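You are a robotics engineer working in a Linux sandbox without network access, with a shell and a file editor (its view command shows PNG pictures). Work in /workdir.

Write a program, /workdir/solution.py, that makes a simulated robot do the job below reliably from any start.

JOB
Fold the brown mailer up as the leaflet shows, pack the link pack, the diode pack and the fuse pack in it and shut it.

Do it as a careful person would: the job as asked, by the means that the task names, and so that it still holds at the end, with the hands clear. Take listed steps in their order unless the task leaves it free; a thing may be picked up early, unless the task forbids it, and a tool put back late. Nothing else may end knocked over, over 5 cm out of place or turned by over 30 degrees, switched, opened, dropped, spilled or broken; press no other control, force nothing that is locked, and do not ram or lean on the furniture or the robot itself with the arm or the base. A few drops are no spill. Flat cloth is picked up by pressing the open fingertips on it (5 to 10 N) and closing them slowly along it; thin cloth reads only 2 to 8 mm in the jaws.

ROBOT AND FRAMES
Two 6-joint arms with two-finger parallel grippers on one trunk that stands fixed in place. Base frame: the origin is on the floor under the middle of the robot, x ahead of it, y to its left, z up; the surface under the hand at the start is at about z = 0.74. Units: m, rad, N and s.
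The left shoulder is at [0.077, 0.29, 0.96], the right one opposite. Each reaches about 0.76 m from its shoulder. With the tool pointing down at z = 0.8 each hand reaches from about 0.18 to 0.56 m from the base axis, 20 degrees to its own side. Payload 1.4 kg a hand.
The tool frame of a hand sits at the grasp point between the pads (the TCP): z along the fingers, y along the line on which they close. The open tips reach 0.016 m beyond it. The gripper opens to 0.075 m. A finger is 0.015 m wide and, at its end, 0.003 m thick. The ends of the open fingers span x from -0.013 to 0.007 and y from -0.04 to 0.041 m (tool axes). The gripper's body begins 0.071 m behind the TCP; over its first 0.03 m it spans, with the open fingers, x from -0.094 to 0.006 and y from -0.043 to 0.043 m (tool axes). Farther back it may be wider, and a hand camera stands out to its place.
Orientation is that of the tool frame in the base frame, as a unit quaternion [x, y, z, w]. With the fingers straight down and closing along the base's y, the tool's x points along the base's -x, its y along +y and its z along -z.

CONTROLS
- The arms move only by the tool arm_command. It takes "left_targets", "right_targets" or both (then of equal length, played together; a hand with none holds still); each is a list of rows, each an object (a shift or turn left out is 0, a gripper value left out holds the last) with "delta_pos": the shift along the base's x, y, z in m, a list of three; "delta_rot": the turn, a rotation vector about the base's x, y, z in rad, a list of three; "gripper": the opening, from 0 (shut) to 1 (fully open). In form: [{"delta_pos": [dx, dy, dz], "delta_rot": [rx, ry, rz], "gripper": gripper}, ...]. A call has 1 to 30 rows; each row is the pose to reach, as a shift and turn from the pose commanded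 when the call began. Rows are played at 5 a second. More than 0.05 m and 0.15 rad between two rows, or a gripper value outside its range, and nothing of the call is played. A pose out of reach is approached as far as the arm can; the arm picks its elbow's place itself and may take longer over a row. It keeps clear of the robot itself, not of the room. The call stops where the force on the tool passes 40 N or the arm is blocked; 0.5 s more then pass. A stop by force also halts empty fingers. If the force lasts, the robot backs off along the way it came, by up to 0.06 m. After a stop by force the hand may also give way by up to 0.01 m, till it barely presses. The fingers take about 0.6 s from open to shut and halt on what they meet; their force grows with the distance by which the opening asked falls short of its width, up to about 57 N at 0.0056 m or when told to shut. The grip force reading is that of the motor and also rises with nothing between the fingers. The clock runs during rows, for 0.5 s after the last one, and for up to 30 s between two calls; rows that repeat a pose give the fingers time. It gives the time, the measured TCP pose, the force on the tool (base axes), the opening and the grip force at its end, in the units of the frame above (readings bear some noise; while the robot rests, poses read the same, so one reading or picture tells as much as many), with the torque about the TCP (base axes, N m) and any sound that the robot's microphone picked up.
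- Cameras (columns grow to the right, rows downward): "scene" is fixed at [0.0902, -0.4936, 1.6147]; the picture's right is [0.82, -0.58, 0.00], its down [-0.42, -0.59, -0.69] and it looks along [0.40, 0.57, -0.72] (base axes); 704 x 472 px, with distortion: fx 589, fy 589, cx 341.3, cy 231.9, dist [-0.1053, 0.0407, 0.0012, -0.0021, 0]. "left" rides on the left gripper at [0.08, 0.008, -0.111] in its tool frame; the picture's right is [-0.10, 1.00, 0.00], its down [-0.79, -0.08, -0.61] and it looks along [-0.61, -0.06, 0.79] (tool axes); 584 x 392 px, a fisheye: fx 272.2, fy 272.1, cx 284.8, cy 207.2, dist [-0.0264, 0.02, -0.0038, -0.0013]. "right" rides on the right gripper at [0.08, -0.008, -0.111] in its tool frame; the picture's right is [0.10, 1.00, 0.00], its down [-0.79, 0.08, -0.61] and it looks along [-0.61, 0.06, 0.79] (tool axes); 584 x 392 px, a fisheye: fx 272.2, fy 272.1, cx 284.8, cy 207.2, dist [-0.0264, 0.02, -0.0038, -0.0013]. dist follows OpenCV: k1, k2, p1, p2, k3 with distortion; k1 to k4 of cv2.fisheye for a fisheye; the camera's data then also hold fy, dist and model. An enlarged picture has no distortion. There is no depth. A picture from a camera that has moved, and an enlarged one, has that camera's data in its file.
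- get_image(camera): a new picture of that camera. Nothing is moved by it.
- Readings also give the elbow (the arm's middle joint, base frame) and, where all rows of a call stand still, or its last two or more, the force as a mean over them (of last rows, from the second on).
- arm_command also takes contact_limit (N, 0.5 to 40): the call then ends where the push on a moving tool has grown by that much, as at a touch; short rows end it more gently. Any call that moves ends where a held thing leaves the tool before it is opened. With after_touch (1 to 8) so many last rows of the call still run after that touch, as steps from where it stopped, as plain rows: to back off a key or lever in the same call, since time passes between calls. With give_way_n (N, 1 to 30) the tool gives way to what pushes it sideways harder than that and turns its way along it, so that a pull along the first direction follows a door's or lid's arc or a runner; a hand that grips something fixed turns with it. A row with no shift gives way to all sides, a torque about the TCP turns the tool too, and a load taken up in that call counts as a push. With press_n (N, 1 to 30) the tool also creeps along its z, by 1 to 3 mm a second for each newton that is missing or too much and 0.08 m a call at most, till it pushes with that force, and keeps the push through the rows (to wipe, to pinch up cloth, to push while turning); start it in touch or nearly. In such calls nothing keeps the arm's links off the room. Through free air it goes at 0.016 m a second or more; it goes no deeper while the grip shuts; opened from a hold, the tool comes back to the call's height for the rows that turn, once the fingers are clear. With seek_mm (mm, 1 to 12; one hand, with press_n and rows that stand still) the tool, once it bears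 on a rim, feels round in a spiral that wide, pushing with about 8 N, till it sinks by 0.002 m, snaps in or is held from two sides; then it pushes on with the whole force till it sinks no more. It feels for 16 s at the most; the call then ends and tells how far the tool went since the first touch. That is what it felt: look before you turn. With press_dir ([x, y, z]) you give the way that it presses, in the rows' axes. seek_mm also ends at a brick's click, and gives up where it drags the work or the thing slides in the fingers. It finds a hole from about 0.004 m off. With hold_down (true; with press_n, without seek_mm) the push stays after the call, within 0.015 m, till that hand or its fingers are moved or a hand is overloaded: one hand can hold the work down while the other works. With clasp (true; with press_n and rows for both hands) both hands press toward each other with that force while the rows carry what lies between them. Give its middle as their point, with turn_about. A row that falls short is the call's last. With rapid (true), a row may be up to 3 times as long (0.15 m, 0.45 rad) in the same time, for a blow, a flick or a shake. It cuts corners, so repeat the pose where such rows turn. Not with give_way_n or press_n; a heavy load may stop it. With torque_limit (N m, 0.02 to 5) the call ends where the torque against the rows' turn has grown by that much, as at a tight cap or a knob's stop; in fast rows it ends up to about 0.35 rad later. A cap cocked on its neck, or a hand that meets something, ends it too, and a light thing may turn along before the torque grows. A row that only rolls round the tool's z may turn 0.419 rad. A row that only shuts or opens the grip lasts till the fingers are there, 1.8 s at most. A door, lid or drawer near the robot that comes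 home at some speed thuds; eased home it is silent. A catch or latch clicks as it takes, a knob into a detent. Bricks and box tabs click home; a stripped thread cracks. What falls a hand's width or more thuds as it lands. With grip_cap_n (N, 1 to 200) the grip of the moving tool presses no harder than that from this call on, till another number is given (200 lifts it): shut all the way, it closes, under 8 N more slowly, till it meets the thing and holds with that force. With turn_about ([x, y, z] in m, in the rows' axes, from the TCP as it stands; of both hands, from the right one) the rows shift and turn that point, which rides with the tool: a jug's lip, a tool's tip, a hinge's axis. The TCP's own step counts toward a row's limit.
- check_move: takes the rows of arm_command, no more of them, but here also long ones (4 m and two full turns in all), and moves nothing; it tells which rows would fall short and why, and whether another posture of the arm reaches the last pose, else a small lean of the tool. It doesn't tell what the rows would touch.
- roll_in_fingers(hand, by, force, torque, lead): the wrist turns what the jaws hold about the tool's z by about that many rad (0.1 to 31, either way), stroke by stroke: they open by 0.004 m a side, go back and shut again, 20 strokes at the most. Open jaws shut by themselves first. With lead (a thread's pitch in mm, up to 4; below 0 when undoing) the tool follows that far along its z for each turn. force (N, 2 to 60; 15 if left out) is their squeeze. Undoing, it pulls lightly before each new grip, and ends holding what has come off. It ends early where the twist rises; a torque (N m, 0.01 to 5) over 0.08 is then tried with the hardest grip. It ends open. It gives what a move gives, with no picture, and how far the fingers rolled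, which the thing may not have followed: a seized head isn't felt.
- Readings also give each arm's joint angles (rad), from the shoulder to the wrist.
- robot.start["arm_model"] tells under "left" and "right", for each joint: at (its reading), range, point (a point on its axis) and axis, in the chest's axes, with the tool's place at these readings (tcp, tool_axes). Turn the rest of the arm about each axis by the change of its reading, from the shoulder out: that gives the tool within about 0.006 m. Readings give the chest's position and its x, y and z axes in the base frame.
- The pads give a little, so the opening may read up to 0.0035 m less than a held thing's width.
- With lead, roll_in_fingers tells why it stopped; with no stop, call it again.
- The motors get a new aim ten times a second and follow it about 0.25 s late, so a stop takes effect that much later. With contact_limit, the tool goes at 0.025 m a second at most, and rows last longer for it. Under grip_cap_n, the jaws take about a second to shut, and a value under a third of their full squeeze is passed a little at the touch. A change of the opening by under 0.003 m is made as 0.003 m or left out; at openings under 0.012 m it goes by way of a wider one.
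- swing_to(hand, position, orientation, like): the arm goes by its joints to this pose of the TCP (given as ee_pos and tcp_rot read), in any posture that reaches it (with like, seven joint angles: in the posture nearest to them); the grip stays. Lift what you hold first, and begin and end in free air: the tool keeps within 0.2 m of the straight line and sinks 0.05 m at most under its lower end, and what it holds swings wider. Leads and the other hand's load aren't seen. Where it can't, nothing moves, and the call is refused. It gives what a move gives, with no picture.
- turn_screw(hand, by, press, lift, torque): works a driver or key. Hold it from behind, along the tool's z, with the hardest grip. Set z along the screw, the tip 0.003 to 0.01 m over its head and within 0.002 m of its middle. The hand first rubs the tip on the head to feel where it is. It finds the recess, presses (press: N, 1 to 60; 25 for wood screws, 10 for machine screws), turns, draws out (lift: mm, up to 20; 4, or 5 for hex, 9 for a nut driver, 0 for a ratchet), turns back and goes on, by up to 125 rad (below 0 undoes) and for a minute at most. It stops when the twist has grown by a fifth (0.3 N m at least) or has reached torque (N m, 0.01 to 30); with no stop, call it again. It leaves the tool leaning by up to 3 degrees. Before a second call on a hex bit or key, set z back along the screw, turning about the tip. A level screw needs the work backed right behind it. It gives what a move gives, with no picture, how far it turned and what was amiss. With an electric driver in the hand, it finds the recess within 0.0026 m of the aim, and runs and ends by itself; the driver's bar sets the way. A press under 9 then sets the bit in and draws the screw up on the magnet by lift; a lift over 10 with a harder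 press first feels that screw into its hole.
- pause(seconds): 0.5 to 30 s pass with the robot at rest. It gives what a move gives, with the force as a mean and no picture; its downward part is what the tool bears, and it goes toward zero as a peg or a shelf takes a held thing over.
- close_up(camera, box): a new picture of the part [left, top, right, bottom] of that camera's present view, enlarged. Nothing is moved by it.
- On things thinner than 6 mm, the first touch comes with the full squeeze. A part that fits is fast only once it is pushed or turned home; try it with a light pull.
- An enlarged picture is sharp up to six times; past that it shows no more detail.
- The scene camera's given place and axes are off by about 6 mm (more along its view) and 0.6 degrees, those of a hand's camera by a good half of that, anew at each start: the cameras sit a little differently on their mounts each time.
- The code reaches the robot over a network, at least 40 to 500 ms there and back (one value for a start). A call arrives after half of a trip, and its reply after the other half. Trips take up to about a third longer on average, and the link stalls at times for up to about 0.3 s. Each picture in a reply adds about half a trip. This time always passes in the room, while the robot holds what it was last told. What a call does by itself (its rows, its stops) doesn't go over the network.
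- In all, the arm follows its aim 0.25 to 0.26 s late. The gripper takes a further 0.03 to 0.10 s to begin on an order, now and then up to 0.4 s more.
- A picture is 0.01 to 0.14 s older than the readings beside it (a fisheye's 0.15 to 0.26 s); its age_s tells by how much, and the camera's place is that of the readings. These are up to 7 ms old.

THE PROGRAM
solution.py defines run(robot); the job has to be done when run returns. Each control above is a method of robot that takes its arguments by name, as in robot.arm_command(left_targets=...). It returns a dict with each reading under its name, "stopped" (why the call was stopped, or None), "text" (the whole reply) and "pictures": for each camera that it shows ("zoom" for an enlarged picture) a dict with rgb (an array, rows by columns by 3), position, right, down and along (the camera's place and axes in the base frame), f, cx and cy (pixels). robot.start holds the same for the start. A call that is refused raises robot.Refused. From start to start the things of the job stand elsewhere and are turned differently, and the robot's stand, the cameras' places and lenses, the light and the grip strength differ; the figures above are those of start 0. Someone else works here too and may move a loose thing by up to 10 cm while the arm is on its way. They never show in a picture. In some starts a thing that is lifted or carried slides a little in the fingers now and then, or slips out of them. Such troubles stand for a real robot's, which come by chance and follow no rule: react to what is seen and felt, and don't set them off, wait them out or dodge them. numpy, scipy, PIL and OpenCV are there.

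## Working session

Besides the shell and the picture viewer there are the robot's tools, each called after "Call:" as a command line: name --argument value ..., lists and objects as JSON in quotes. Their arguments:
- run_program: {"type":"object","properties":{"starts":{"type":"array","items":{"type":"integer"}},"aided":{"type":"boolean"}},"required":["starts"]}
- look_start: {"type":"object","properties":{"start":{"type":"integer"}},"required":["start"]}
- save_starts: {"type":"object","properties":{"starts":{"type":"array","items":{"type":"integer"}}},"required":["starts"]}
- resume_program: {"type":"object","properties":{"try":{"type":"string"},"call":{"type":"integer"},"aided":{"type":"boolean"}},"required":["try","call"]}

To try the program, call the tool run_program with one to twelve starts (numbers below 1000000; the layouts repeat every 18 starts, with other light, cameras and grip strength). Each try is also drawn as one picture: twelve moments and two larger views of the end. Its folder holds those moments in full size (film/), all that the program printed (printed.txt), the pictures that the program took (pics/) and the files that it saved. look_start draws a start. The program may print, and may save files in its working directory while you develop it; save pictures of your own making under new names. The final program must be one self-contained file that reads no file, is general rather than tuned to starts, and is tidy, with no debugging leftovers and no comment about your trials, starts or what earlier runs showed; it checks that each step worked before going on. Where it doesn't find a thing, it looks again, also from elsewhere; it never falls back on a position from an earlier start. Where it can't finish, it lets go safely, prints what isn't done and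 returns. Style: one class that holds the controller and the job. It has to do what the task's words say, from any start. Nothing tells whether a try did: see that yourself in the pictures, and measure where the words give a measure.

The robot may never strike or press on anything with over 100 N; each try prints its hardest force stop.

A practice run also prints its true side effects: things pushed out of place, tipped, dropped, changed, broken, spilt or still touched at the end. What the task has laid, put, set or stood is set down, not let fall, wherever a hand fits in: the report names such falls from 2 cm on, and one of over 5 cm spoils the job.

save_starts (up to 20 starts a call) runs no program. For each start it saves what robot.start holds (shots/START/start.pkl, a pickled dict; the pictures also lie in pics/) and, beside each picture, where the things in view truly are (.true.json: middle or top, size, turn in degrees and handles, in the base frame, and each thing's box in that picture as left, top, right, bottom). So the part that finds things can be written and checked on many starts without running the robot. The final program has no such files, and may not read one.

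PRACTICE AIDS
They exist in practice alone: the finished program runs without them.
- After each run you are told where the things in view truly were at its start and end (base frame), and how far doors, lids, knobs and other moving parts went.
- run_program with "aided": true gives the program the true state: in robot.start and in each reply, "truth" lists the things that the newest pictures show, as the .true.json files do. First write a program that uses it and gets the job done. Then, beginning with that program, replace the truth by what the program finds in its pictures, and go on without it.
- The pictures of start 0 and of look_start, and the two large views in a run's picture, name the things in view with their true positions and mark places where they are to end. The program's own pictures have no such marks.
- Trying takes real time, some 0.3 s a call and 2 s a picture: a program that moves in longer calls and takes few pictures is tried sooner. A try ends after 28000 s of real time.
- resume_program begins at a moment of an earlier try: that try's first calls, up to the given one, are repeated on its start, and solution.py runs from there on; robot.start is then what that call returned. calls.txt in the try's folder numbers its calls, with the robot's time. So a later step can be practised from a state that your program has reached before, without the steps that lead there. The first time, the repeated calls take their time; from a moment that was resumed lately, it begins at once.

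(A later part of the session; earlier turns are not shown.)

```bash
cd /workdir; cat dev/chain.py
```

```text
Z=np.array([0,0,1.]); MIR=np.diag([1,-1,1,1.]); K={'left':1,'right':-1}
def real(s): return type(s.robot).__name__!='Fake'
def up(T,z): return pose([0,0,z])@T
def back(T,d): return T@pose([0,0,-d])
def sided(h,T): return T if h=='right' else MIR@T@MIR
def face(F,x,y,ang,flip=1):
    z=np.array([np.cos(ang*D),np.sin(ang*D),0]); yy=np.array([0,0,flip]); R=np.c_[np.cross(yy,z),yy,z]
    return F@pose(np.array([x,y,1.5])/1000-R@TIP,R)
def fix(s): s.B=s.boxpose()@pose([-.0012,0,0])
def here(s,h): return inv(s.B)@s.aim[h]
def soft(T,g=None,d=(0,0,1)): return [(pose(np.array(d)*z)@T,g) for z in(.012,.007,.003,0)]
def finger(w,sides=(1,-1)):
    z=np.linspace(.016,-.052,35); L=[-.052,-.035,-.01,.016]; x=np.interp(z,L,[-.085,-.05,-.027,-.005]); t=np.interp(z,L,[.026,.018,.007,.003])
    return np.vstack([np.c_[.007+u*(x-.007),k*(w/2+v*t),z] for k in sides for u in(0,.25,.5,.75,1) for v in(0,1)])
def against(T,F,n,w=0,sides=(1,-1)):
    X=ap(inv(F[n])@T,finger(w,sides)); poly=corners(n)[:,:2].astype(np.float32)
    m=np.array([cv2.pointPolygonTest(poly*1000,(float(p[0]*1000),float(p[1]*1000)),False)>=0 for p in X])
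    return pose(-F[n][:3,2]*X[m,2].max())@T
def ground(T,w=0,z=.003): return up(T,z-ap(T,finger(w))[:,2].min())
def across(p,ty,tx,at=TIP):
    R=rx(ty)@ry(-tx)@DOWN; return pose(np.array(p,float)-R@at,R)
def now(s,n): return s.truth[{'fw':'front wall','bw':'back wall','lid':'lid','tuck':'tuck flap'}.get(n) or {'l':'left ','r':'right '}[n[0]]+{'fe':'front ear','be':'back ear','ow':'outer wall','wt':'wall top','iw':'inner wall','lw':'lid wing'}[n[1:]]]['now']
def check(s,**lim):
    if real(s) and any(now(s,n)<v for n,v in lim.items()): print('CHECK FAILED',lim); raise SystemExit
def drag(s,x,y):
    X=inv(s.B)@pose([x,y,.74]); H={h:hand([0,k*.135,.003],0,10,-k*10) for h,k in K.items()}
    for h in HANDS: s.jump(h,up(H[h],.08))
    s.move(**{h:[(up(H[h],.008),0),(up(H[h],.004),0),(H[h],0,[0,0,-2]),(H[h],0,[0,0,-6])] for h in HANDS},step=.015,hold=0)
    f={h:(X@H[h]-H[h])[:3,3] for h in HANDS}; f={h:2.4*f[h]/np.linalg.norm(f[h])-6*Z for h in HANDS}
    s.move(**{h:[(H[h],0,f[h]),(X@H[h],0,f[h]),(X@H[h],0,-6*Z),(X@H[h],0,0*Z),(up(X@H[h],.05),0)] for h in HANDS},step=.008); s.tell('dragged')
    if not real(s): s.truth['brown mailer'].update(centre=[x,y,.741],yaw=-90)
    fix(s)
def pinch(s,jobs,rho,gap=.01):
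    J={}
    for h,(P,out,width,yaw,tx,ty) in jobs.items():
        P=np.array(P); out=np.array(out); J[h]=dict(P=P,out=out,axis=np.cross(out,Z),side=-np.sign(hand(P,yaw,tx,ty)[:3,1]@out),edge=P@out+width,o=(yaw,tx,ty))
    toe=lambda h,w:np.array([.001,J[h]['side']*(w/2+.001),.016])
    def G(h,a,w):
        j=J[h]; R=rod(j['axis'],a*D); return pose(j['P']-R@j['P'],R)@hand(j['P'],*j['o'],toe(h,w))
    def go(f,**kw): s.move(**{h:f(h) for h in J},**kw)
    s.travel(**{h:(up(G(h,4,.075),.04),1) for h in J}); go(lambda h:up(G(h,4,.075),.008),hold=0)
    go(lambda h:[(G(h,4,.075),1,[0,0,-2])]*2+[(G(h,4,.075),1,[0,0,-14])],step=.004,hold=0); s.tell('press',J)
    for h,j in J.items():
        if real(s): j['P'][:2]=s.tip(h,toe(h,.075))[:2]
        j['w']=min(.075,j['edge']+gap-j['P']@j['out']-.001)
    go(lambda h:[(G(h,4,J[h]['w']),J[h]['w']/.075)]*2+[(G(h,-2.5,J[h]['w']),J[h]['w']/.075,[0,0,-22])],grip_cap_n=20)
    go(lambda h:(G(h,-2.5,J[h]['edge']-J[h]['P']@J[h]['out']),0),hold=4,grip_cap_n=10); s.tell('shut',J)
    w={h:s.r[h+'_grip_width'] for h in J}
    go(lambda h:[(G(h,a,w[h]),0) for a in np.linspace(0,rho,5)],turn=.08,hold=3); s.tell('roll',J)
    go(lambda h:[(G(h,rho,.075),1,[0,0,-10])]*3+[(G(h,30,.075),1,[0,0,0]),(up(G(h,24,.075),.006),1),(up(G(h,24,.075),.045),1)],hold=0,step=.02); s.tell('rest',J)
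def hold(s,h,T,F=15,g=0):
    s.move(**{h:[(up(T,.03),g),(up(T,.008),g),(up(T,.004),g),(T,g,[0,0,-2]),(T,g,[0,0,-F])]},step=.02,hold=0,grip_cap_n=20); s.tell('hold',[h])
def unhold(s,h,more=()):
    T=here(s,h); s.move(**{h:[(T,None,[0,0,0]),up(T,.085)]+list(more)},step=.03,turn=.13,hold=0)
def frontwall(s,a0=17):
    w=.045; at=np.array([.001,w/2,.016]); g=w/.075; h='right'
    def P(a,d=0):
        tx=np.interp(a,[17,65,110],[20,20,0]); F=frames({'fw':a})['fw']
        T=hand(ap(F,[-.1215,-.062,0]),90,tx,32,at)@pose([0,0,np.interp(a,[17,30],[.012,.016])]) if a<90-tx else hand(ap(F,[-.1065,-.055,0]),90,tx,32,at)
        return pose([-d,0,0])@T
    f=lambda a:ry(a)@[0,0,1.4+.021*a]+(ry(70)@[0,0,1.5] if a<60 else 0)
    H=hand([.040,.045,.003],-90,0,-36); s.held=('fw','rfe')
    s.travel(right=(up(P(a0,.014),.06),g),left=(up(H,.06),.3)); hold(s,'left',H,F=25,g=.3)
    s.move(right=soft(P(a0,.014),g),step=.02,hold=0)
    s.move(right=[(P(a),g,f(a)) for a in(a0,30,45,60,75,90,105,120)],step=.007,hold=0); s.tell('p120',[h]); cur=120
    for a in (137,151,151):
        F=ry(a-cur)@s.need(h)+ry(a)@[0,0,.08*(a-cur)]; F*=min(1,13/np.linalg.norm(F))
        s.move(right=(P(a),g,F),step=.006); cur=a
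    s.take(s.robot.pause(seconds=10)); s.tell('held',[h])
    s.move(right=[(P(a),g,f(a)*k) for a,k in((135,.6),(120,.4),(100,.1),(75,0))]+[(up(back(P(75),.04),.01),g)],step=.015,hold=0); s.tell('free',[h]); s.ang.update(fw=88,lfe=-14,rfe=-14); s.held=()
def FW(t): return pose([-.0565,0,.345*np.sin(t*D)],ry(.7*t))@hand([0,.06,.046],-90,0,-30)
def lidgrip(h,a,g=0,x=162,y=83,ang=122): return sided(h,face(frames({'bw':a,'rlw':g})['rlw'],x,-y,ang))
def backwall(s):
    h='right'; W=lambda a,g,ang=100:lidgrip(h,a,g,178,110,ang); t=17
    T=face(frames({'bw':8,'lid':-13,'rlw':32})['rlw'],178,-112,80); T=ground(pose([-.002,-.114,0]-(ap(T,[.001,0,.016])-[.178,0,0])*[1,1,0])@T,.06,.006)
    s.held=('fw',); s.travel(right=(pose([0,-.06,.06])@T,.8)); unhold(s,'left',[(up(FW(0),.05),.6),(FW(0),.6)])
    s.move(left=(FW(0),0),hold=3,grip_cap_n=200); s.tell('grip',['left']); s.held=tuple(PANELS)
    s.move(left=[FW(5),FW(t)],right=[pose([0,-.06,.03])@T,pose([0,-.055,.005])@T],step=.015); s.tell('lifted',['left'])
    s.move(right=T,step=.015,hold=0); s.tell('fork',[h])
    s.move(left=[FW(t*.5),FW(0)],right=[W(12,27,86),W(27,22)],step=.015); s.move(right=(W(27,22),0),hold=3,grip_cap_n=200); s.tell('grip')
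    if real(s) and s.r['right_grip_width']<.0005: raise SystemExit
    H=hand([-.008,0,.003],-90,10,-16); s.ang.update(bw=20,rlw=26); s.held=('rlw',)
    s.move(left=[(FW(0),.3)]*3+[(up(FW(0),.045),.3),(up(H,.085),0)],step=.025,hold=0); hold(s,'left',H,F=16); fix(s)
    p=s.tip(h); y=1000*(-p[1]-.092)/np.cos(22*D)+92; x=121.8+1000*np.hypot(p[0]-.0565,p[2])-65.3; print('grip at',x,y)
    if not real(s): x,y=178,110
    W=lambda a,g:lidgrip(h,a,g,x,y,100); f=lambda a:ry(-a)@[-.5,0,.7+.012*a]; s.ang['bw']=80
    s.move(right=[(W(a,g),0,f(a)) for a,g in((40,20),(60,15),(80,8))]+[(W(82,7),0,[-2,0,-8])],step=.012); s.tell('a82',[h]); s.ang['rlw']=7
    s.held=('floor',); unhold(s,'left',[hand([-.04,.2,.12],-60,10,-25)]); s.held=('rlw',)
    s.move(right=(W(86,4),0,[-1.5,0,-8])); s.tell('a86',[h]); s.ang['bw']=86; s.held=(); fix(s)
def earpose(h,wall,t):
    k=K[h]; n=h[0]+wall[0]+'e'; I=lambda *v:np.interp(t,[0,45,100,140],v); F=frames({wall:87,n:t})
    p=ap(F[n],[(.0565+.014)*(1 if wall=='bw' else -1),k*.138,0])
    T=hand(p,-k*I(90,80,76,80),I(-2,5,8,2),-k*I(35,40,42,43)) if wall=='fw' else hand(p,k*I(20,32,42,45),I(2,21,32,39),-k*I(43,42,40,38))
    return against(T,F,n),F[n][:3,2]
def ear(s,h,wall,top=140,secs=4):
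    P=lambda t:earpose(h,wall,t)[0]; f=lambda t:earpose(h,wall,t)[1]*(.4+.016*t); k=K[h]; n=h[0]+wall[0]+'e'
    S=P(-36 if wall=='fw' else -24); S=[pose([-.01,k*.045,.05])@S,pose([0,k*.03,.02])@S,S]
    s.travel(**{h:(S[0],0)}); s.held=(n,); s.move(**{h:S[1:]},step=.025,hold=0)
    s.move(**{h:[(P(t),0,f(t)) for t in np.linspace(-10,top,10)]},step=.01,turn=.12,hold=int(secs*5)); s.tell('ear',[h]); s.ang[n]=80
    s.move(**{h:[(P(t),0,f(t)*u) for t,u in((120,.4),(95,0),(70,0))]+[pose([0,k*.05,.06])@P(70)]},step=.02,turn=.14,hold=0); s.tell('rest',[h]); s.held=()
def takelid(s,h,V=18):
    k=K[h]; off=lambda T,k,y,z:pose([0,k*y,z])@T
    T=lidgrip(h,86); s.travel(**{h:[(pose([-.04,0,0])@off(T,k,.06,.09),.6),off(T,k,.055,.08)]}); s.held=(h[0]+'lw','lid')
    s.move(**{h:[back(T,.02),T]},step=.025,hold=0); s.move(**{h:(T,0)},hold=3,grip_cap_n=200); s.tell('lid',[h])
    o=HANDS[h=='left']; U=here(s,o); s.held=('llw','rlw','lid')
    s.move(**{h:(T,0,[-2,0,-V]),o:(U,0,[0,0,0])},hold=0)
    s.move(**{o:[(U,.5)]*3+[(off(U,-k,.055,.08),.5)]},step=.025,hold=0); s.tell('swap'); s.held=()
def vee(h,phi,psi,r,ty,tx,w=None,X=-.006):
    k=K[h]; c=h[0]; wt=np.interp(psi,[180,232,255,270],[12,14,44,60]); F=frames({c+'ow':phi,c+'wt':wt,c+'iw':psi-phi-wt})
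    B=ap(F[c+'iw'],[X,k*(.175+r),0]); w=(.1047-k*B[1])/np.cos(ty*D) if w is None else w
    T=across(B,-k*ty,tx,np.array([.001,-k*w/2,.016])); f=F[c+'iw'][:3,2]*np.clip((psi-phi-20)/40,0,2.5)
    return T,min(1,w/.075),f+[0,-k*(3.5 if phi>=90 else 0)*min(1,(psi-170)/50),0]
def heard(s): return ' '.join(l for l in s.last['text'].split('\n') if l.startswith('heard'))
def side(s,h):
    k=K[h]; c=h[0]; tx=lambda psi:np.interp(psi,[30,80,180],[12,30,44]); X=lambda psi:np.interp(psi,[30,150],[.004,.021])
    def G(phi,psi,ty,d,out=0):
        F=frames({c+'ow':phi,c+'wt':(psi-phi-20)*.2,c+'iw':(psi-phi)*.8+4}); E=ap(F[c+'iw'],[X(psi),k*.2375,0])
        return pose([0,k*out,0])@across(E,-k*ty,tx(psi),np.array([-.004,-k*(.003+.154*d),.016-d]))
    def P(phi,psi,r,ty,w,f):
        F=frames({c+'ow':phi,c+'wt':(psi-phi-20)*.2,c+'iw':(psi-phi)*.8+4})
        T=across(ap(F[c+'iw'],[X(psi),k*(.175+r),0]),-k*ty,tx(psi),np.array([.001,-k*w/2,.016]))
        return against(T,F,c+'iw',w,(-k,)),w/.075,F[c+'iw'][:3,2]*f+[0,-k*.5,0]
    V=lambda psi,r,ty:vee(h,90,psi,r,ty,44,X=.021)
    def W(z,g,F): T=across([.021,k*.1,z],0,44); return T,g,np.r_[-F*Z,np.cross(T[:3,:3]@[.005,0,-.087],-F*Z)]
    S=G(0,21,22,.016,.011); s.travel(**{h:(up(pose([0,-k*.005,0])@S,.05),0)}); s.held=(c+'ow',c+'wt',c+'iw'); s.move(**{h:[up(S,.015),S]},step=.015,hold=0)
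    s.move(**{h:[(G(*a),0,[0,-k*1.4,.7]) for a in((0,22,23,.016),(8,38,25,.018),(22,58,28,.02))]+[P(*a) for a in((40,82,.044,32,0,1.1),(58,106,.042,34,.02,1.2))]},step=.01,hold=0); s.tell('106',[h])
    s.move(**{h:[P(*a) for a in((76,130,.042,30,.06,1.2),(88,152,.043,26,.075,1.3))]},step=.01,hold=0); s.tell('152',[h]); s.held+=(c+'fe',c+'be')
    s.move(**{h:V(175,.036,26)},step=.006,hold=2,grip_cap_n=12); s.tell('175',[h]); s.move(**{h:[V(192,.036,24),V(208,.036,22),V(220,.037,19),V(232,.038,15)]},step=.004,hold=0); s.tell('230',[h])
    lock(s,h)
def lock(s,h,free=True):
    k=K[h]; c=h[0]
    def W(z,g,F): T=across([.021,k*.1,z],0,44); return T,g,np.r_[-F*Z,np.cross(T[:3,:3]@[.005,0,-.087],-F*Z)]
    T,_,f=vee(h,90,255,.041,4,44,X=.021); s.move(**{h:(T,.22,f)},step=.006,hold=0,grip_cap_n=12); ok=''
    for i in range(3):
        s.move(**{h:W(.026,0,0)},hold=4,grip_cap_n=12+2*i); s.tell('closed',[h])
        if real(s) and s.r[h+'_grip_width']>.022: raise SystemExit
        for F in(10,16,21):
            s.move(**{h:W(.011,0,F)},step=.006,hold=2); ok=heard(s); s.tell('p%d'%F,[h]); print(ok,s.r[h+'_contact_force'])
            if 'click' in ok: break
        if 'click' in ok or not real(s): break
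    s.move(**{h:W(.008,.24,19)},hold=4); s.tell('seat',[h]); print(heard(s),s.r[h+'_contact_force'])
    if free: T=W(.012,0,0)[0]; s.move(**{h:[(T,.35,np.zeros(6)),(up(T,.02),.35),(up(T,.085),.35)]},step=.025); s.tell('free',[h])
    s.ang.update({c+'ow':90,c+'wt':90,c+'iw':90}); s.held=()
def relock(s,h):
    k=K[h]; c=h[0]; R=lambda y,z,w=.075:across([.021,k*y,z],-k*30,44,np.array([.001,-k*w/2,.016])); V=lambda psi,r,ty:vee(h,90,psi,r,ty,44,X=.021)
    s.held=(c+'ow',c+'wt',c+'iw',c+'fe',c+'be'); s.move(**{h:[(R(.115,.125),1),(R(.115,.092),1)]},step=.025,hold=0)
    s.move(**{h:[(R(.085,.083),1,[0,-k*1.,0]),(R(.055,.083),1,[0,-k*2.5,0]),(R(.072,.074,.044),.044/.075,[0,-k*3.5,0])]},step=.006,hold=2); s.tell('up',[h]); check(s,**{c+'ow':84})
    s.move(**{h:[V(208,.036,22),V(220,.037,19),V(232,.038,15)]},step=.004,hold=0,grip_cap_n=12); s.tell('230',[h]); lock(s,h)
def frontear(s,h,top=150,secs=4):
    n=h[0]+'fe'; E=lambda t:sided(h,face(frames({'fw':86,'rfe':t})['rfe'],-96,-131,-14)); f=lambda t:frames({'fw':86,n:t})[n][:3,2]*(.4+.007*t)
    S=pose(ap(E(-8),TIP)-ap(E(32),TIP))@E(32); s.ang[n]=-12
    s.travel(**{h:(up(S,.06),.55)}); s.move(**{h:S},step=.02,hold=0); s.held=(n,)
    s.move(**{h:[(S,.2),(blend(S,E(32),.5),0),(E(32),0)]},hold=2,grip_cap_n=200); s.tell('eargrip',[h])
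    s.move(**{h:[(E(t),0,f(t)) for t in np.linspace(40,top,7)]},step=.012,turn=.13,hold=int(secs*5)); s.tell('ear',[h]); s.ang[n]=85
    s.move(**{h:[(E(120),0,f(120)*.4),(E(88),0,0*Z),(E(88),.25),(E(88),.25),(up(E(88),.045),.25)]},step=.02,turn=.14,hold=0); s.tell('rest',[h]); s.held=()
def straighten(s,h,V=18,H=2.5):
    if not real(s): return
    F0=frames({'bw':now(s,'bw'),'lid':now(s,'lid')})['lid']; F1=frames({'bw':88,'lid':2})['lid']; T=here(s,h); s.B=s.B
    s.move(**{h:(F1@inv(F0)@T,0,[-H,0,-V])}); s.tell('straight',[h])

def letgo(s,h):
    k=K[h]; U=here(s,h); s.held=('llw','rlw','lid'); s.move(**{h:(U,0,np.zeros(6))},hold=0)
    s.move(**{h:[(U,.5)]*3+[(pose([0,k*.055,.08])@U,.5)]},step=.025,hold=0); s.held=()
def park(h): return hand([-.05,K[h]*.21,.14],-K[h]*20,25,-K[h]*10)
def pack(s,h,name,Y,ty,w):
    t=s.truth[name]; c=t['centre']; k=K[h]
    Gs=[pose([c[0],c[1],.74],rz(t['yaw']+fl))@hand([.003,0,.007],0,33,0) for fl in(0,180)]; G=inv(s.B)@min(Gs,key=lambda G:ik(h,G)[1])
    via=hand([.02,k*.27,.13],0,30,-k*10); s.travel(**{h:[(via,1),(up(G,.09),1),(up(G,.04),1)]}); s.move(**{h:[up(G,.012),up(G,.005),G]},step=.02,hold=0)
    s.move(**{h:(G,0)},hold=4,grip_cap_n=22); s.tell('got',[h]); T=across([.007,Y,.0125+abs(ty)*.0004],ty,33); g=(w+.008)/.075
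    s.move(**{h:up(G,.04)},step=.02,hold=0); s.travel(**{h:[up(G,.1),via,pose([-.06,k*.15-Y,.115])@T,pose([-.03,-Y*.3,.11])@T]}); s.tell('over',[h])
    s.move(**{h:[pose([-.008,-Y*.25,.075])@T,pose([0,-Y*.15,.025])@T,up(T,.008),T]},step=.02,hold=1); s.move(**{h:(T,g)},hold=2); s.tell('put',[h])
    s.move(**{h:[up(T,.02),pose([-.008,-Y*.25,.07])@T,pose([-.05,k*.03,.11])@T]},step=.025,hold=0); t=s.truth[name]; print(name,np.round(ap(inv(s.B),t['centre'])*1000),t['yaw'],t['tilt'])
def highgrip(s,h,V=12):
    k=K[h]; T=lidgrip(h,88,0,188,81,116); s.travel(**{h:[(pose([-.08,k*.09,.04])@T,.6),pose([0,k*.085,.04])@T]}); s.held=(h[0]+'lw','lid')
    s.move(**{h:[back(T,.02),T]},step=.025,hold=0); s.move(**{h:(T,0)},hold=3,grip_cap_n=200); s.move(**{h:(T,0,[0,0,-V])},hold=0); s.tell('lid',[h]); s.held=()
def tuckpose(h,t):
    k=K[h]; F=frames({'bw':88,'tuck':t}); I=lambda *v:np.interp(t,[0,45,90,130],v)
    T=hand(ap(F['tuck'],[.2305+.044,k*.035,0]),k*I(60,50,40,30),I(-8,5,20,32),-k*I(52,45,35,28))
    return against(T,F,'tuck'),F['tuck'][:3,:3]
def sweep(s,h,pf,ff,stages,secs,tag,other=None):
    off=np.zeros(3)
    for t0,t1 in zip(stages,stages[1:]):
        ts=np.linspace(t0,t1,int(abs(t1-t0)/14)+2)[1:]; rows=[(pose(pf(t)[1]@off)@pf(t)[0],0,pf(t)[1][:,2]*ff(t)) for t in ts]
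        s.move(**{h:rows},**({HANDS[h=='left']:[other(t) for t in ts]} if other else {}),step=.011,turn=.12,hold=int(secs*5) if t1==stages[-1] else 0)
        e=pf(t1)[1].T@(ap(pf(t1)[0],TIP)-s.tip(h)); off=np.clip(off+.8*e,-.015,.015)*[1,1,1]; s.tell(f'{tag}{t1}',[h]); print('   lag',np.round(e*1000))
def tuck(s,h,top=126,secs=5):
    pf=lambda t:tuckpose(h,t); P=lambda t:pf(t)[0]; ff=lambda t:np.interp(t,[0,15,45,90,130],[.6,1.9,3,3.9,4.6]); k=K[h]; S=pose([.022,0,0])@P(0); o=HANDS[k>0]; U=here(s,o); V=s.B[:3,:3].T@s.push[o]
    s.travel(**{h:[(pose([-.05,k*.12,0])@S,0),pose([0,k*.09,.01])@S]}); s.move(**{h:S},step=.025,hold=0); s.held=('tuck','llw','lid')
    sweep(s,h,pf,ff,(0,40,75,105,top,top),secs,'tuck',lambda t:(U,0,V+[np.interp(t,[0,20,60,120],[0,2,2.5,0]),0,0]))
    s.move(**{h:[(P(t),0,pf(t)[1][:,2]*u) for t,u in((105,1.5),(80,0),(55,0))]+[pose([-.01,k*.115,.0])@P(55)]},step=.02,turn=.14,hold=0); s.tell('rest',[h]); s.ang['tuck']=70; s.held=()
def wingpose(h,g,lid=0):
    k=K[h]; n=h[0]+'lw'; I=lambda *v:np.interp(g,[0,45,90,125,160],v); F=frames({'bw':88,'lid':lid*I(0,1,.7,0,0),n:g})
    T=hand(ap(F[n],[.174,k*.136,0]),k*I(70,45,40,35,32),I(-7,10,22,40,54),-k*I(38,48,50,48,46))
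    return against(T,F,n),F[n][:3,:3]
def wing(s,h,top=155,secs=3.5,lid=0):
    k=K[h]; n=h[0]+'lw'; pf=lambda t:wingpose(h,t,lid); P=lambda t:pf(t)[0]; ff=lambda t:.5+.015*t; S=pose([.018,0,0])@P(0)
    s.travel(**{h:(pose([0,k*.04,.03])@S,0)}); s.held=(n,); s.move(**{h:S},step=.025,hold=0)
    sweep(s,h,pf,ff,(0,70,125,top),secs,'wing'); s.ang[n]=90
    s.move(**{h:[(P(t),0,pf(t)[1][:,2]*u) for t,u in((130,.8),(100,0),(70,0))]+[pose([-.03,k*.05,.02])@P(70)]},step=.02,turn=.14,hold=0); s.tell('rest',[h]); s.held=()
def frontgrip(s,h,V=8):
    T=sided(h,hand([-.0565,-.062,.044],90,0,36)); s.travel(**{h:(up(T,.06),.45)}); s.held=('fw',); s.move(**{h:T},step=.02,hold=0)
    s.move(**{h:(T,0)},hold=3,grip_cap_n=200); s.move(**{h:(T,0,[0,0,-V])},hold=0); s.tell('front',[h])
def frontfree(s,h):
    T=here(s,h); s.move(**{h:[(T,0,0*Z)]+[(T,.4)]*3+[up(T,.06)]},step=.025,hold=0); s.held=()
def vpose(h,lam,t,r,tx,w=None,ty=18,Y=.02):
    """front fingertip on the tuck at r from its crease, back fingertip on the lid"""
    k=K[h]; F=frames({'bw':88,'lid':lam,'tuck':t}); A=ap(F['tuck'],[.2305+r,k*Y,0]); T=hand(A,-k*90,tx,-k*ty); sg=np.sign(T[0,1]); y=T[:3,1]*sg; n=F['lid'][:3,2]
    fit=float(np.clip((F['lid'][:3,3]-A)@n/(y@n),.014,.075)) if y@n<0 else .075; w=fit if w is None else w
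    return hand(A,-k*90,tx,-k*ty,np.array([.001,-sg*w/2,.016])),w/.075
def shut(s,h):
    k=K[h]; S,g=vpose(h,0,66,.042,-5,.06,40); s.travel(**{h:[(pose([-.05,k*.04,.03])@S,g),up(S,.015)]}); s.held=('tuck','lid'); off=np.zeros(3)
    def stage(tag,keys,gain=.8,**kw):
        nonlocal off
        s.move(**{h:[(pose(off)@T,g,-F*Z) for T,g,F in keys]},**kw); e=ap(keys[-1][0],TIP)-s.tip(h); off=np.clip(off+gain*e,-.015,.015); s.tell(tag,[h]); print('   lag',np.round(e*1000))
    def V(lam,t,r,tx,w,ty,F): return *vpose(h,lam,t,r,tx,w,ty),F
    stage('form',[V(0,80,.042,-5,.058,40,0),V(3,97,.04,-5,.054,39,1),V(6,110,.038,-5,.046,38,1.5)],step=.007,grip_cap_n=14,hold=0)
    stage('pinch',[V(9,118,.037,-5,None,37,1.5),V(13,122,.036,-5,None,36,2)],step=.006,hold=1)
    stage('l36',[V(24,122,.036,-3,None,30,2),V(36,122,.036,5,None,24,2)],step=.009,hold=0); s.held+=('fw',)
    stage('l56',[V(46,122,.036,15,None,20,1.5),V(56,121,.036,24,None,18,1.5)],step=.009,hold=0)
    stage('l68',[V(68,118,.036,32,None,18,1.5)],step=.008,hold=0,gain=.5); s.shot('l68',(0,0,.08),.14)
    def L(lam,tx,F,r,w):
        X=frames({'bw':88,'lid':lam})['lid']; T=hand(ap(X,[.2305-r,k*.02,0]),-k*90,tx,-k*18); sg=np.sign(T[0,1])
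        return hand(ap(X,[.2305-r,k*.02,0]),-k*90,tx,-k*18,np.array([.001,sg*(w/2+.0015),.016])),w/.075,F
    stage('open',[L(69,26,2,.032,.046),L(71,15,2.5,.028,.055),L(75,4,3,.026,.06)],step=.006,hold=0,gain=0)
    stage('l90',[L(83,-4,4,.025,.06),L(92,-8,6,.024,.06),L(92,-8,10,.024,.06)],step=.008,hold=2); print(heard(s)); s.take(s.robot.pause(seconds=12))
    T=here(s,h); s.move(**{h:[(T,None,0*Z),up(T,.025),up(T,.09)]},step=.02,hold=3); s.tell('shut',[h]); s.shot('shut',(0,0,.05),.14); s.take(s.robot.pause(seconds=3)); s.tell('later',[h])
```

```bash
cd /workdir; for f in e26 e28 e30 e31 e32 e5 e4; do echo "--- $f"; cat dev/$f.py; done; cat dev/flat.py dev/cal0.py
```

```text
--- e26
def main(robot):
    s=begin(robot); s.ang={}; s.held=()
    drag(s,.375,.045); s.travel(right=hand([0,-.2,.08],0,10,10)); s.held=('liw','riw','low','row','lwt','rwt')
    for h,k in K.items():
        pinch(s,{h:([-.008,k*.171,.003],[0,k,0],.0665,0,10,0)},48); fix(s)
        if k>0: s.travel(left=hand([0,.2,.12],-40,10,-20))
    check(s,riw=12,liw=12); s.ang.update(liw=20,riw=20); s.held=('fw','floor')
    pinch(s,{'right':([-.052,-.06,.003],[-1,0,0],.069,90,0,20)},44); fix(s); check(s,fw=12)
    frontwall(s); check(s,fw=75); fix(s); backwall(s); check(s,bw=70)
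    ear(s,'left','bw'); ear(s,'left','fw'); s.shot('ears',(0,0,.05),.2); fix(s)
    takelid(s,'left'); fix(s)
    ear(s,'right','bw'); ear(s,'right','fw'); s.shot('ears2',(0,0,.05),.2); fix(s); check(s,fw=70,rfe=60,rbe=60)
    side(s,'right')
--- e28
def main(robot):
    s=begin(robot); s.ang.update(fw=88,lfe=-14,rfe=-14,bw=86); fix(s); straighten(s,'left'); fix(s)
    ear(s,'right','bw',135,3); frontear(s,'right'); fix(s); check(s,fw=70,rfe=60,rbe=60)
    side(s,'right'); check(s,row=80,rwt=60); fix(s)
    takelid(s,'right'); fix(s); straighten(s,'right'); fix(s)
    ear(s,'left','bw',135,3); frontear(s,'left'); s.shot('ears2',(0,0,.05),.2); fix(s); check(s,fw=70,lfe=60,lbe=60)
    side(s,'left'); check(s,low=80,lwt=60); fix(s)
--- e30
def main(robot):
    s=begin(robot); relock(s,'left'); check(s,low=80,lwt=60); s.travel(left=park('left')); letgo(s,'right'); s.travel(right=park('right')); fix(s); s.ang.update(bw=88,rlw=3); s.shot('box',(0,0,.05),.2)
    pack(s,'right','link pack',-.051,-10,.04); s.travel(right=park('right')); pack(s,'right','diode pack',.001,0,.045)
    s.travel(right=park('right')); pack(s,'left','fuse pack',.054,9,.032); fix(s); s.tell('packed'); s.shot('packed',(0,0,.05),.2)
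    highgrip(s,'left'); tuck(s,'right'); check(s,tuck=50); fix(s)
    wing(s,'right'); check(s,rlw=60)
    frontgrip(s,'right'); letgo(s,'left'); wing(s,'left',lid=8); check(s,llw=60)
    frontfree(s,'right'); s.travel(right=park('right')); fix(s); s.shot('flaps',(0,0,.1),.2); shut(s,'left')
--- e31
def main(robot):
    s=begin(robot); fix(s); s.ang.update(bw=88,rlw=3); highgrip(s,'left'); tuck(s,'right'); check(s,tuck=50); fix(s)
    wing(s,'right'); check(s,rlw=60)
    frontgrip(s,'right'); letgo(s,'left'); wing(s,'left',lid=8); check(s,llw=60)
    frontfree(s,'right'); s.travel(right=park('right')); fix(s); s.shot('flaps',(0,0,.1),.2); shut(s,'left')
--- e32
def main(robot):
    s=begin(robot); fix(s); shut(s,'left')
--- e5
def run(robot):
    s=begin(robot)
    L=lambda x,y,z:hand([x,y,z],0,0,-20)
    s.move(left=(L(.03,.075,.003),0,[0,0,-20]),right=(hand([-.14,-.06,.05],90,0,0),0,[0,0,0]))
    for name,tx,g,f in [('v8',0,0,8),('t8',12,0,9),('pad20',20,.8,6),('pad45',45,.6,6),('t40',40,0,6)]:
        # leading lower edge of the working finger
        at=np.array([.001,-.003 if g==0 else .0375*g,.016])
        R=lambda x,z:hand([x,-.06,z],90,tx,0,at)
        z0=.0 + (.006 if g==0 else .003)*np.sin(tx*D)
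        s.move(right=(R(-.135,.02),g,[0,0,0]),hold=2)
        s.move(right=(R(-.132,z0),g,[0,0,-2]),step=.005,hold=1); print(name,'down',s.tip('right',at)*1000)
        zt=s.tip('right',at)[2]
        s.move(right=(R(-.1205,zt),g,[f,0,-1.5]),step=.004,hold=2); s.tell(name+' edge',['right']); print(s.tip('right',at)*1000)
        s.pic('right',name+'0')
        best=0
        for dz in [.003,.006,.009,.013]:
            s.move(right=(R(-.1205,zt+dz),g,[f,0,.5]),step=.002,hold=0); s.tell(f'{dz}',['right']); best=s.truth['front wall']['now']
        s.pic('right',name+'1')
        if best>3: break
        s.move(right=(R(-.125,.03),g,[0,0,0]))
    s.mark('b')
--- e4
def run(robot):
    s=begin(robot)
    L=lambda x,y,z:hand([x,y,z],0,0,-20); R=lambda x,y,z:hand([x,y,z],90,15,10)
    s.jump('left',L(.03,.075,.1)); s.jump('right',R(-.135,-.07,.1))
    s.move(left=(L(.03,.075,.015),0),right=(R(-.135,-.07,.015),0),hold=3); s.tell('above')
    s.move(left=(L(.03,.075,.003),0,[0,0,-12]),right=(R(-.135,-.07,0),0,[0,0,-1]),step=.004,hold=3); s.tell('down')
    s.move(right=(R(-.1245,-.07,0),0,[4,0,-.5]),step=.003,hold=3); s.tell('edge',['right'])
    s.pic('right','r0')
    def arc(a,r=.068): return R(-.0565-r*np.cos(a*D),-.07,r*np.sin(a*D))
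    for a in [4,8,14,20,30,45]:
        s.move(right=(arc(a),0,[4*np.cos(a*D),0,0]),step=.003,hold=2); s.tell(f'arc{a}',['right'])
    s.pic('right','r1'); s.pic('left','l1'); s.shot('a1')
    s.mark('a')
import sys,glob; sys.path.insert(0,'/workdir/dev')
from lib import *
from rect import load
from scipy.ndimage import map_coordinates
half=[(-121.5,0),(-121.5,100),(-119,100),(-117.5,126),(-103,152.5),(-64,152.5),(-59.5,148),(-57.5,150),(-57.5,168.3),(-54,168.3),(-54,175),(-51,237.5),(51,237.5),(54,175),(54,168.3),(57.5,168.3),(57.5,150),(59.5,148),(64,152.5),(103,152.5),(117.5,126),(119,100),(121.5,100),(122,92),(123,92),(124,100),(130,115),(145,131),(168,147),(204,147),(223,92),(230.5,92),(230.5,87.5),(268.5,87.5),(278.5,84.8),(285.8,77.5),(288.5,67.5),(288.5,0)]
OUT=np.array(half+[(x,-y) for x,y in half[::-1][1:-1]])/1000
def samples(poly,step=.006):
    P=[];N=[]
    for a,b in zip(poly,np.roll(poly,-1,0)):
        L=np.linalg.norm(b-a)
        if L<.012: continue
        n=max(1,int((L-.006)/step)); d=(b-a)/L
        for t in (np.arange(n)+.5)/n*(L-.006)+.003:
            P.append(a+d*t);N.append([-d[1],d[0]])
    return np.array(P),np.array(N)
SP,SN=samples(OUT); k=~((SP[:,0]<-.12)&(np.abs(SP[:,1])<.014)); SP=np.c_[SP[k],np.full(k.sum(),.003)];SN=np.c_[SN[k],np.zeros(k.sum())]
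def perturb(C,x): return C@pose(x[:3],rv(x[3:]))
def fit(p,B,C0,dbg=None):
    im=cv2.GaussianBlur(p['rgb'].astype(np.float32),(0,0),.7)
    lum=im.mean(2); br=(im[...,0]-im[...,2])
    lb=cv2.GaussianBlur(lum,(0,0),4); 
    dark=cv2.dilate((cv2.morphologyEx((lum<.42*np.percentile(lum,75)).astype(np.uint8),cv2.MORPH_OPEN,np.ones((4,4)))),np.ones((7,7)))
    sc=np.percentile(br,90)
    C=C0.copy(); W=ap(B,SP); W2=ap(B,SP+.001*SN)
    for rng in [36,30,24,16,10,6,4,3,3]:
        uv=project(p,W,C); tang=project(p,ap(B,SP+.001*np.cross([0,0,1],SN)),C)-uv; n=np.c_[tang[:,1],-tang[:,0]]; n/=np.linalg.norm(n,axis=1,keepdims=True)
        n*=np.sign(((project(p,W2,C)-uv)*n).sum(1))[:,None]
        t=np.arange(-rng-2,rng+2.01,.5); Q=uv[:,None]+t[None,:,None]*n[:,None]
        v=map_coordinates(br,[Q[...,1],Q[...,0]],order=1,cval=np.nan); dk=map_coordinates(dark,[Q[...,1],Q[...,0]],order=0,cval=1)
        g=v[:,:-4]-v[:,4:]; g[(dk[:,:-4]>0)|(dk[:,4:]>0)]=0; g=np.nan_to_num(g); tt=t[2:-2]
        j=np.argmax(g*np.exp(-.5*(tt/rng)**2),1); i=np.arange(len(j)); ok=(g[i,j]>.18*sc)&(j>0)&(j<len(tt)-1)
        j=np.clip(j,1,len(tt)-2); a,b,c=g[i,j-1],g[i,j],g[i,j+1]; d=tt[j]+.25*np.clip((a-c)/np.minimum(a-2*b+c,-1e-6),-2,2)
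        tgt=uv+d[:,None]*n
        for it in range(4):
            u0=project(p,W,C); r=((tgt-u0)*n).sum(1); J=np.stack([((project(p,W,perturb(C,1e-5*e))-u0)*n).sum(1)/1e-5 for e in np.eye(6)],1)
            w=ok/(1+(r/(rng/5))**2); pr=np.r_[[1/.01**2]*3,[1/.08**2]*3]*(rng/2)**2
            X=inv(C0)@C; x0=np.r_[X[:3,3],log(X[:3,:3])]
            H=J.T@(w[:,None]*J)+np.diag(pr); C=perturb(C,np.linalg.solve(H,J.T@(w*r)-pr*x0))
    good=ok&(np.abs(r)<1.5)
    if dbg is not None:
        o=p['rgb'].copy()
        for u,gd in zip(project(p,W,C),good): cv2.circle(o,(int(round(u[0])),int(round(u[1]))),1,(0,255,0) if gd else (255,0,0),-1)
        Image.fromarray(o).save(dbg)
    return C,dict(n=good.sum(),rms=r[good].std(),idx=np.where(good)[0],tgt=tgt[good],nrm=n[good],cov=np.linalg.inv(H))
if __name__=='__main__':
  for run in sys.argv[1:]:
    res=[]
    for f in sorted(glob.glob(f'runs/{run}/[lr][ei]*[0-9].pkl')):
        p=load(f); m=[t for t in p['truth'] if t['name']=='brown mailer'][0]; B=pose([*m['centre'][:2],.74],rz(m['yaw']+90)); h='left' if 'left' in f else 'right'
        C0=campose(p); C,info=fit(p,B,C0,'/tmp/'+f.split('/')[-1][:-4]+'.png')
        T=pose(p['read'][h+'_ee_pos'],Rot.from_quat(p['read'][h+'_tcp_rot']).as_matrix()); Tt=C@inv(C0)@T
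        print(f[-11:-4],info['n'],round(info['rms'],2),'tcp',np.round(1000*(Tt-T)[:3,3],1),'rot',np.round(log(C[:3,:3]@C0[:3,:3].T)/D,1))
        res.append(dict(h=h,p={k:v for k,v in p.items() if k!='rgb'},B=B,C=C,C0=C0,T=T,**info))
    pickle.dump(res,open(f'runs/{run}/fits.pkl','wb'))
import sys; exec(open('/workdir/dev/lib.py').read()); exec(open('/workdir/dev/core.py').read())
from scipy.optimize import least_squares
for run in sys.argv[1:]:
    R=pickle.load(open(f'runs/{run}/fits.pkl','rb'))
    for r in R:
        h=r['h']; r['q']=np.delete(r['p']['read'][h+'_joint angles'],2); r['qc'],_=ik(h,r['p']['cmd'][h],r['q']); r['M']=inv(r['T'])@r['C0']
        r['q1']=r['q']+FLEX*grav(*fk(h,r['q'],True))-LASH*np.tanh((r['qc']-r['q'])/.004)
        r['W']=np.linalg.cholesky(np.linalg.inv(r['cov']*1+np.diag([.0004**2]*3+[.0015**2]*3))).T
    def err(x):
        o=[]
        for r in R:
            y=x[:12] if r['h']=='left' else x[12:24]
            X=inv(r['C'])@r['B']@inv(pose([x[24],x[25],0],rv([0,0,x[26]])))@inv(r['B'])@fk(r['h'],r['q1']+y[:6])@r['M']@pose(y[6:9],rv(y[9:12])); o.append(r['W']@np.r_[X[:3,3],log(X[:3,:3])])
        return np.concatenate(o)
    sig=np.r_[[.05]*6,[.004]*3,[.007]*3,[.05]*6,[.004]*3,[.007]*3,[.0005,.0005,.006]]
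    sol=least_squares(lambda x:np.r_[err(x),x/sig],np.zeros(27),x_scale=sig,loss='soft_l1',f_scale=2); x=sol.x
    print(run,sol.cost); print(np.round(x[:12],4).tolist()); print(np.round(x[12:24],4).tolist()); print(x[24:])
```

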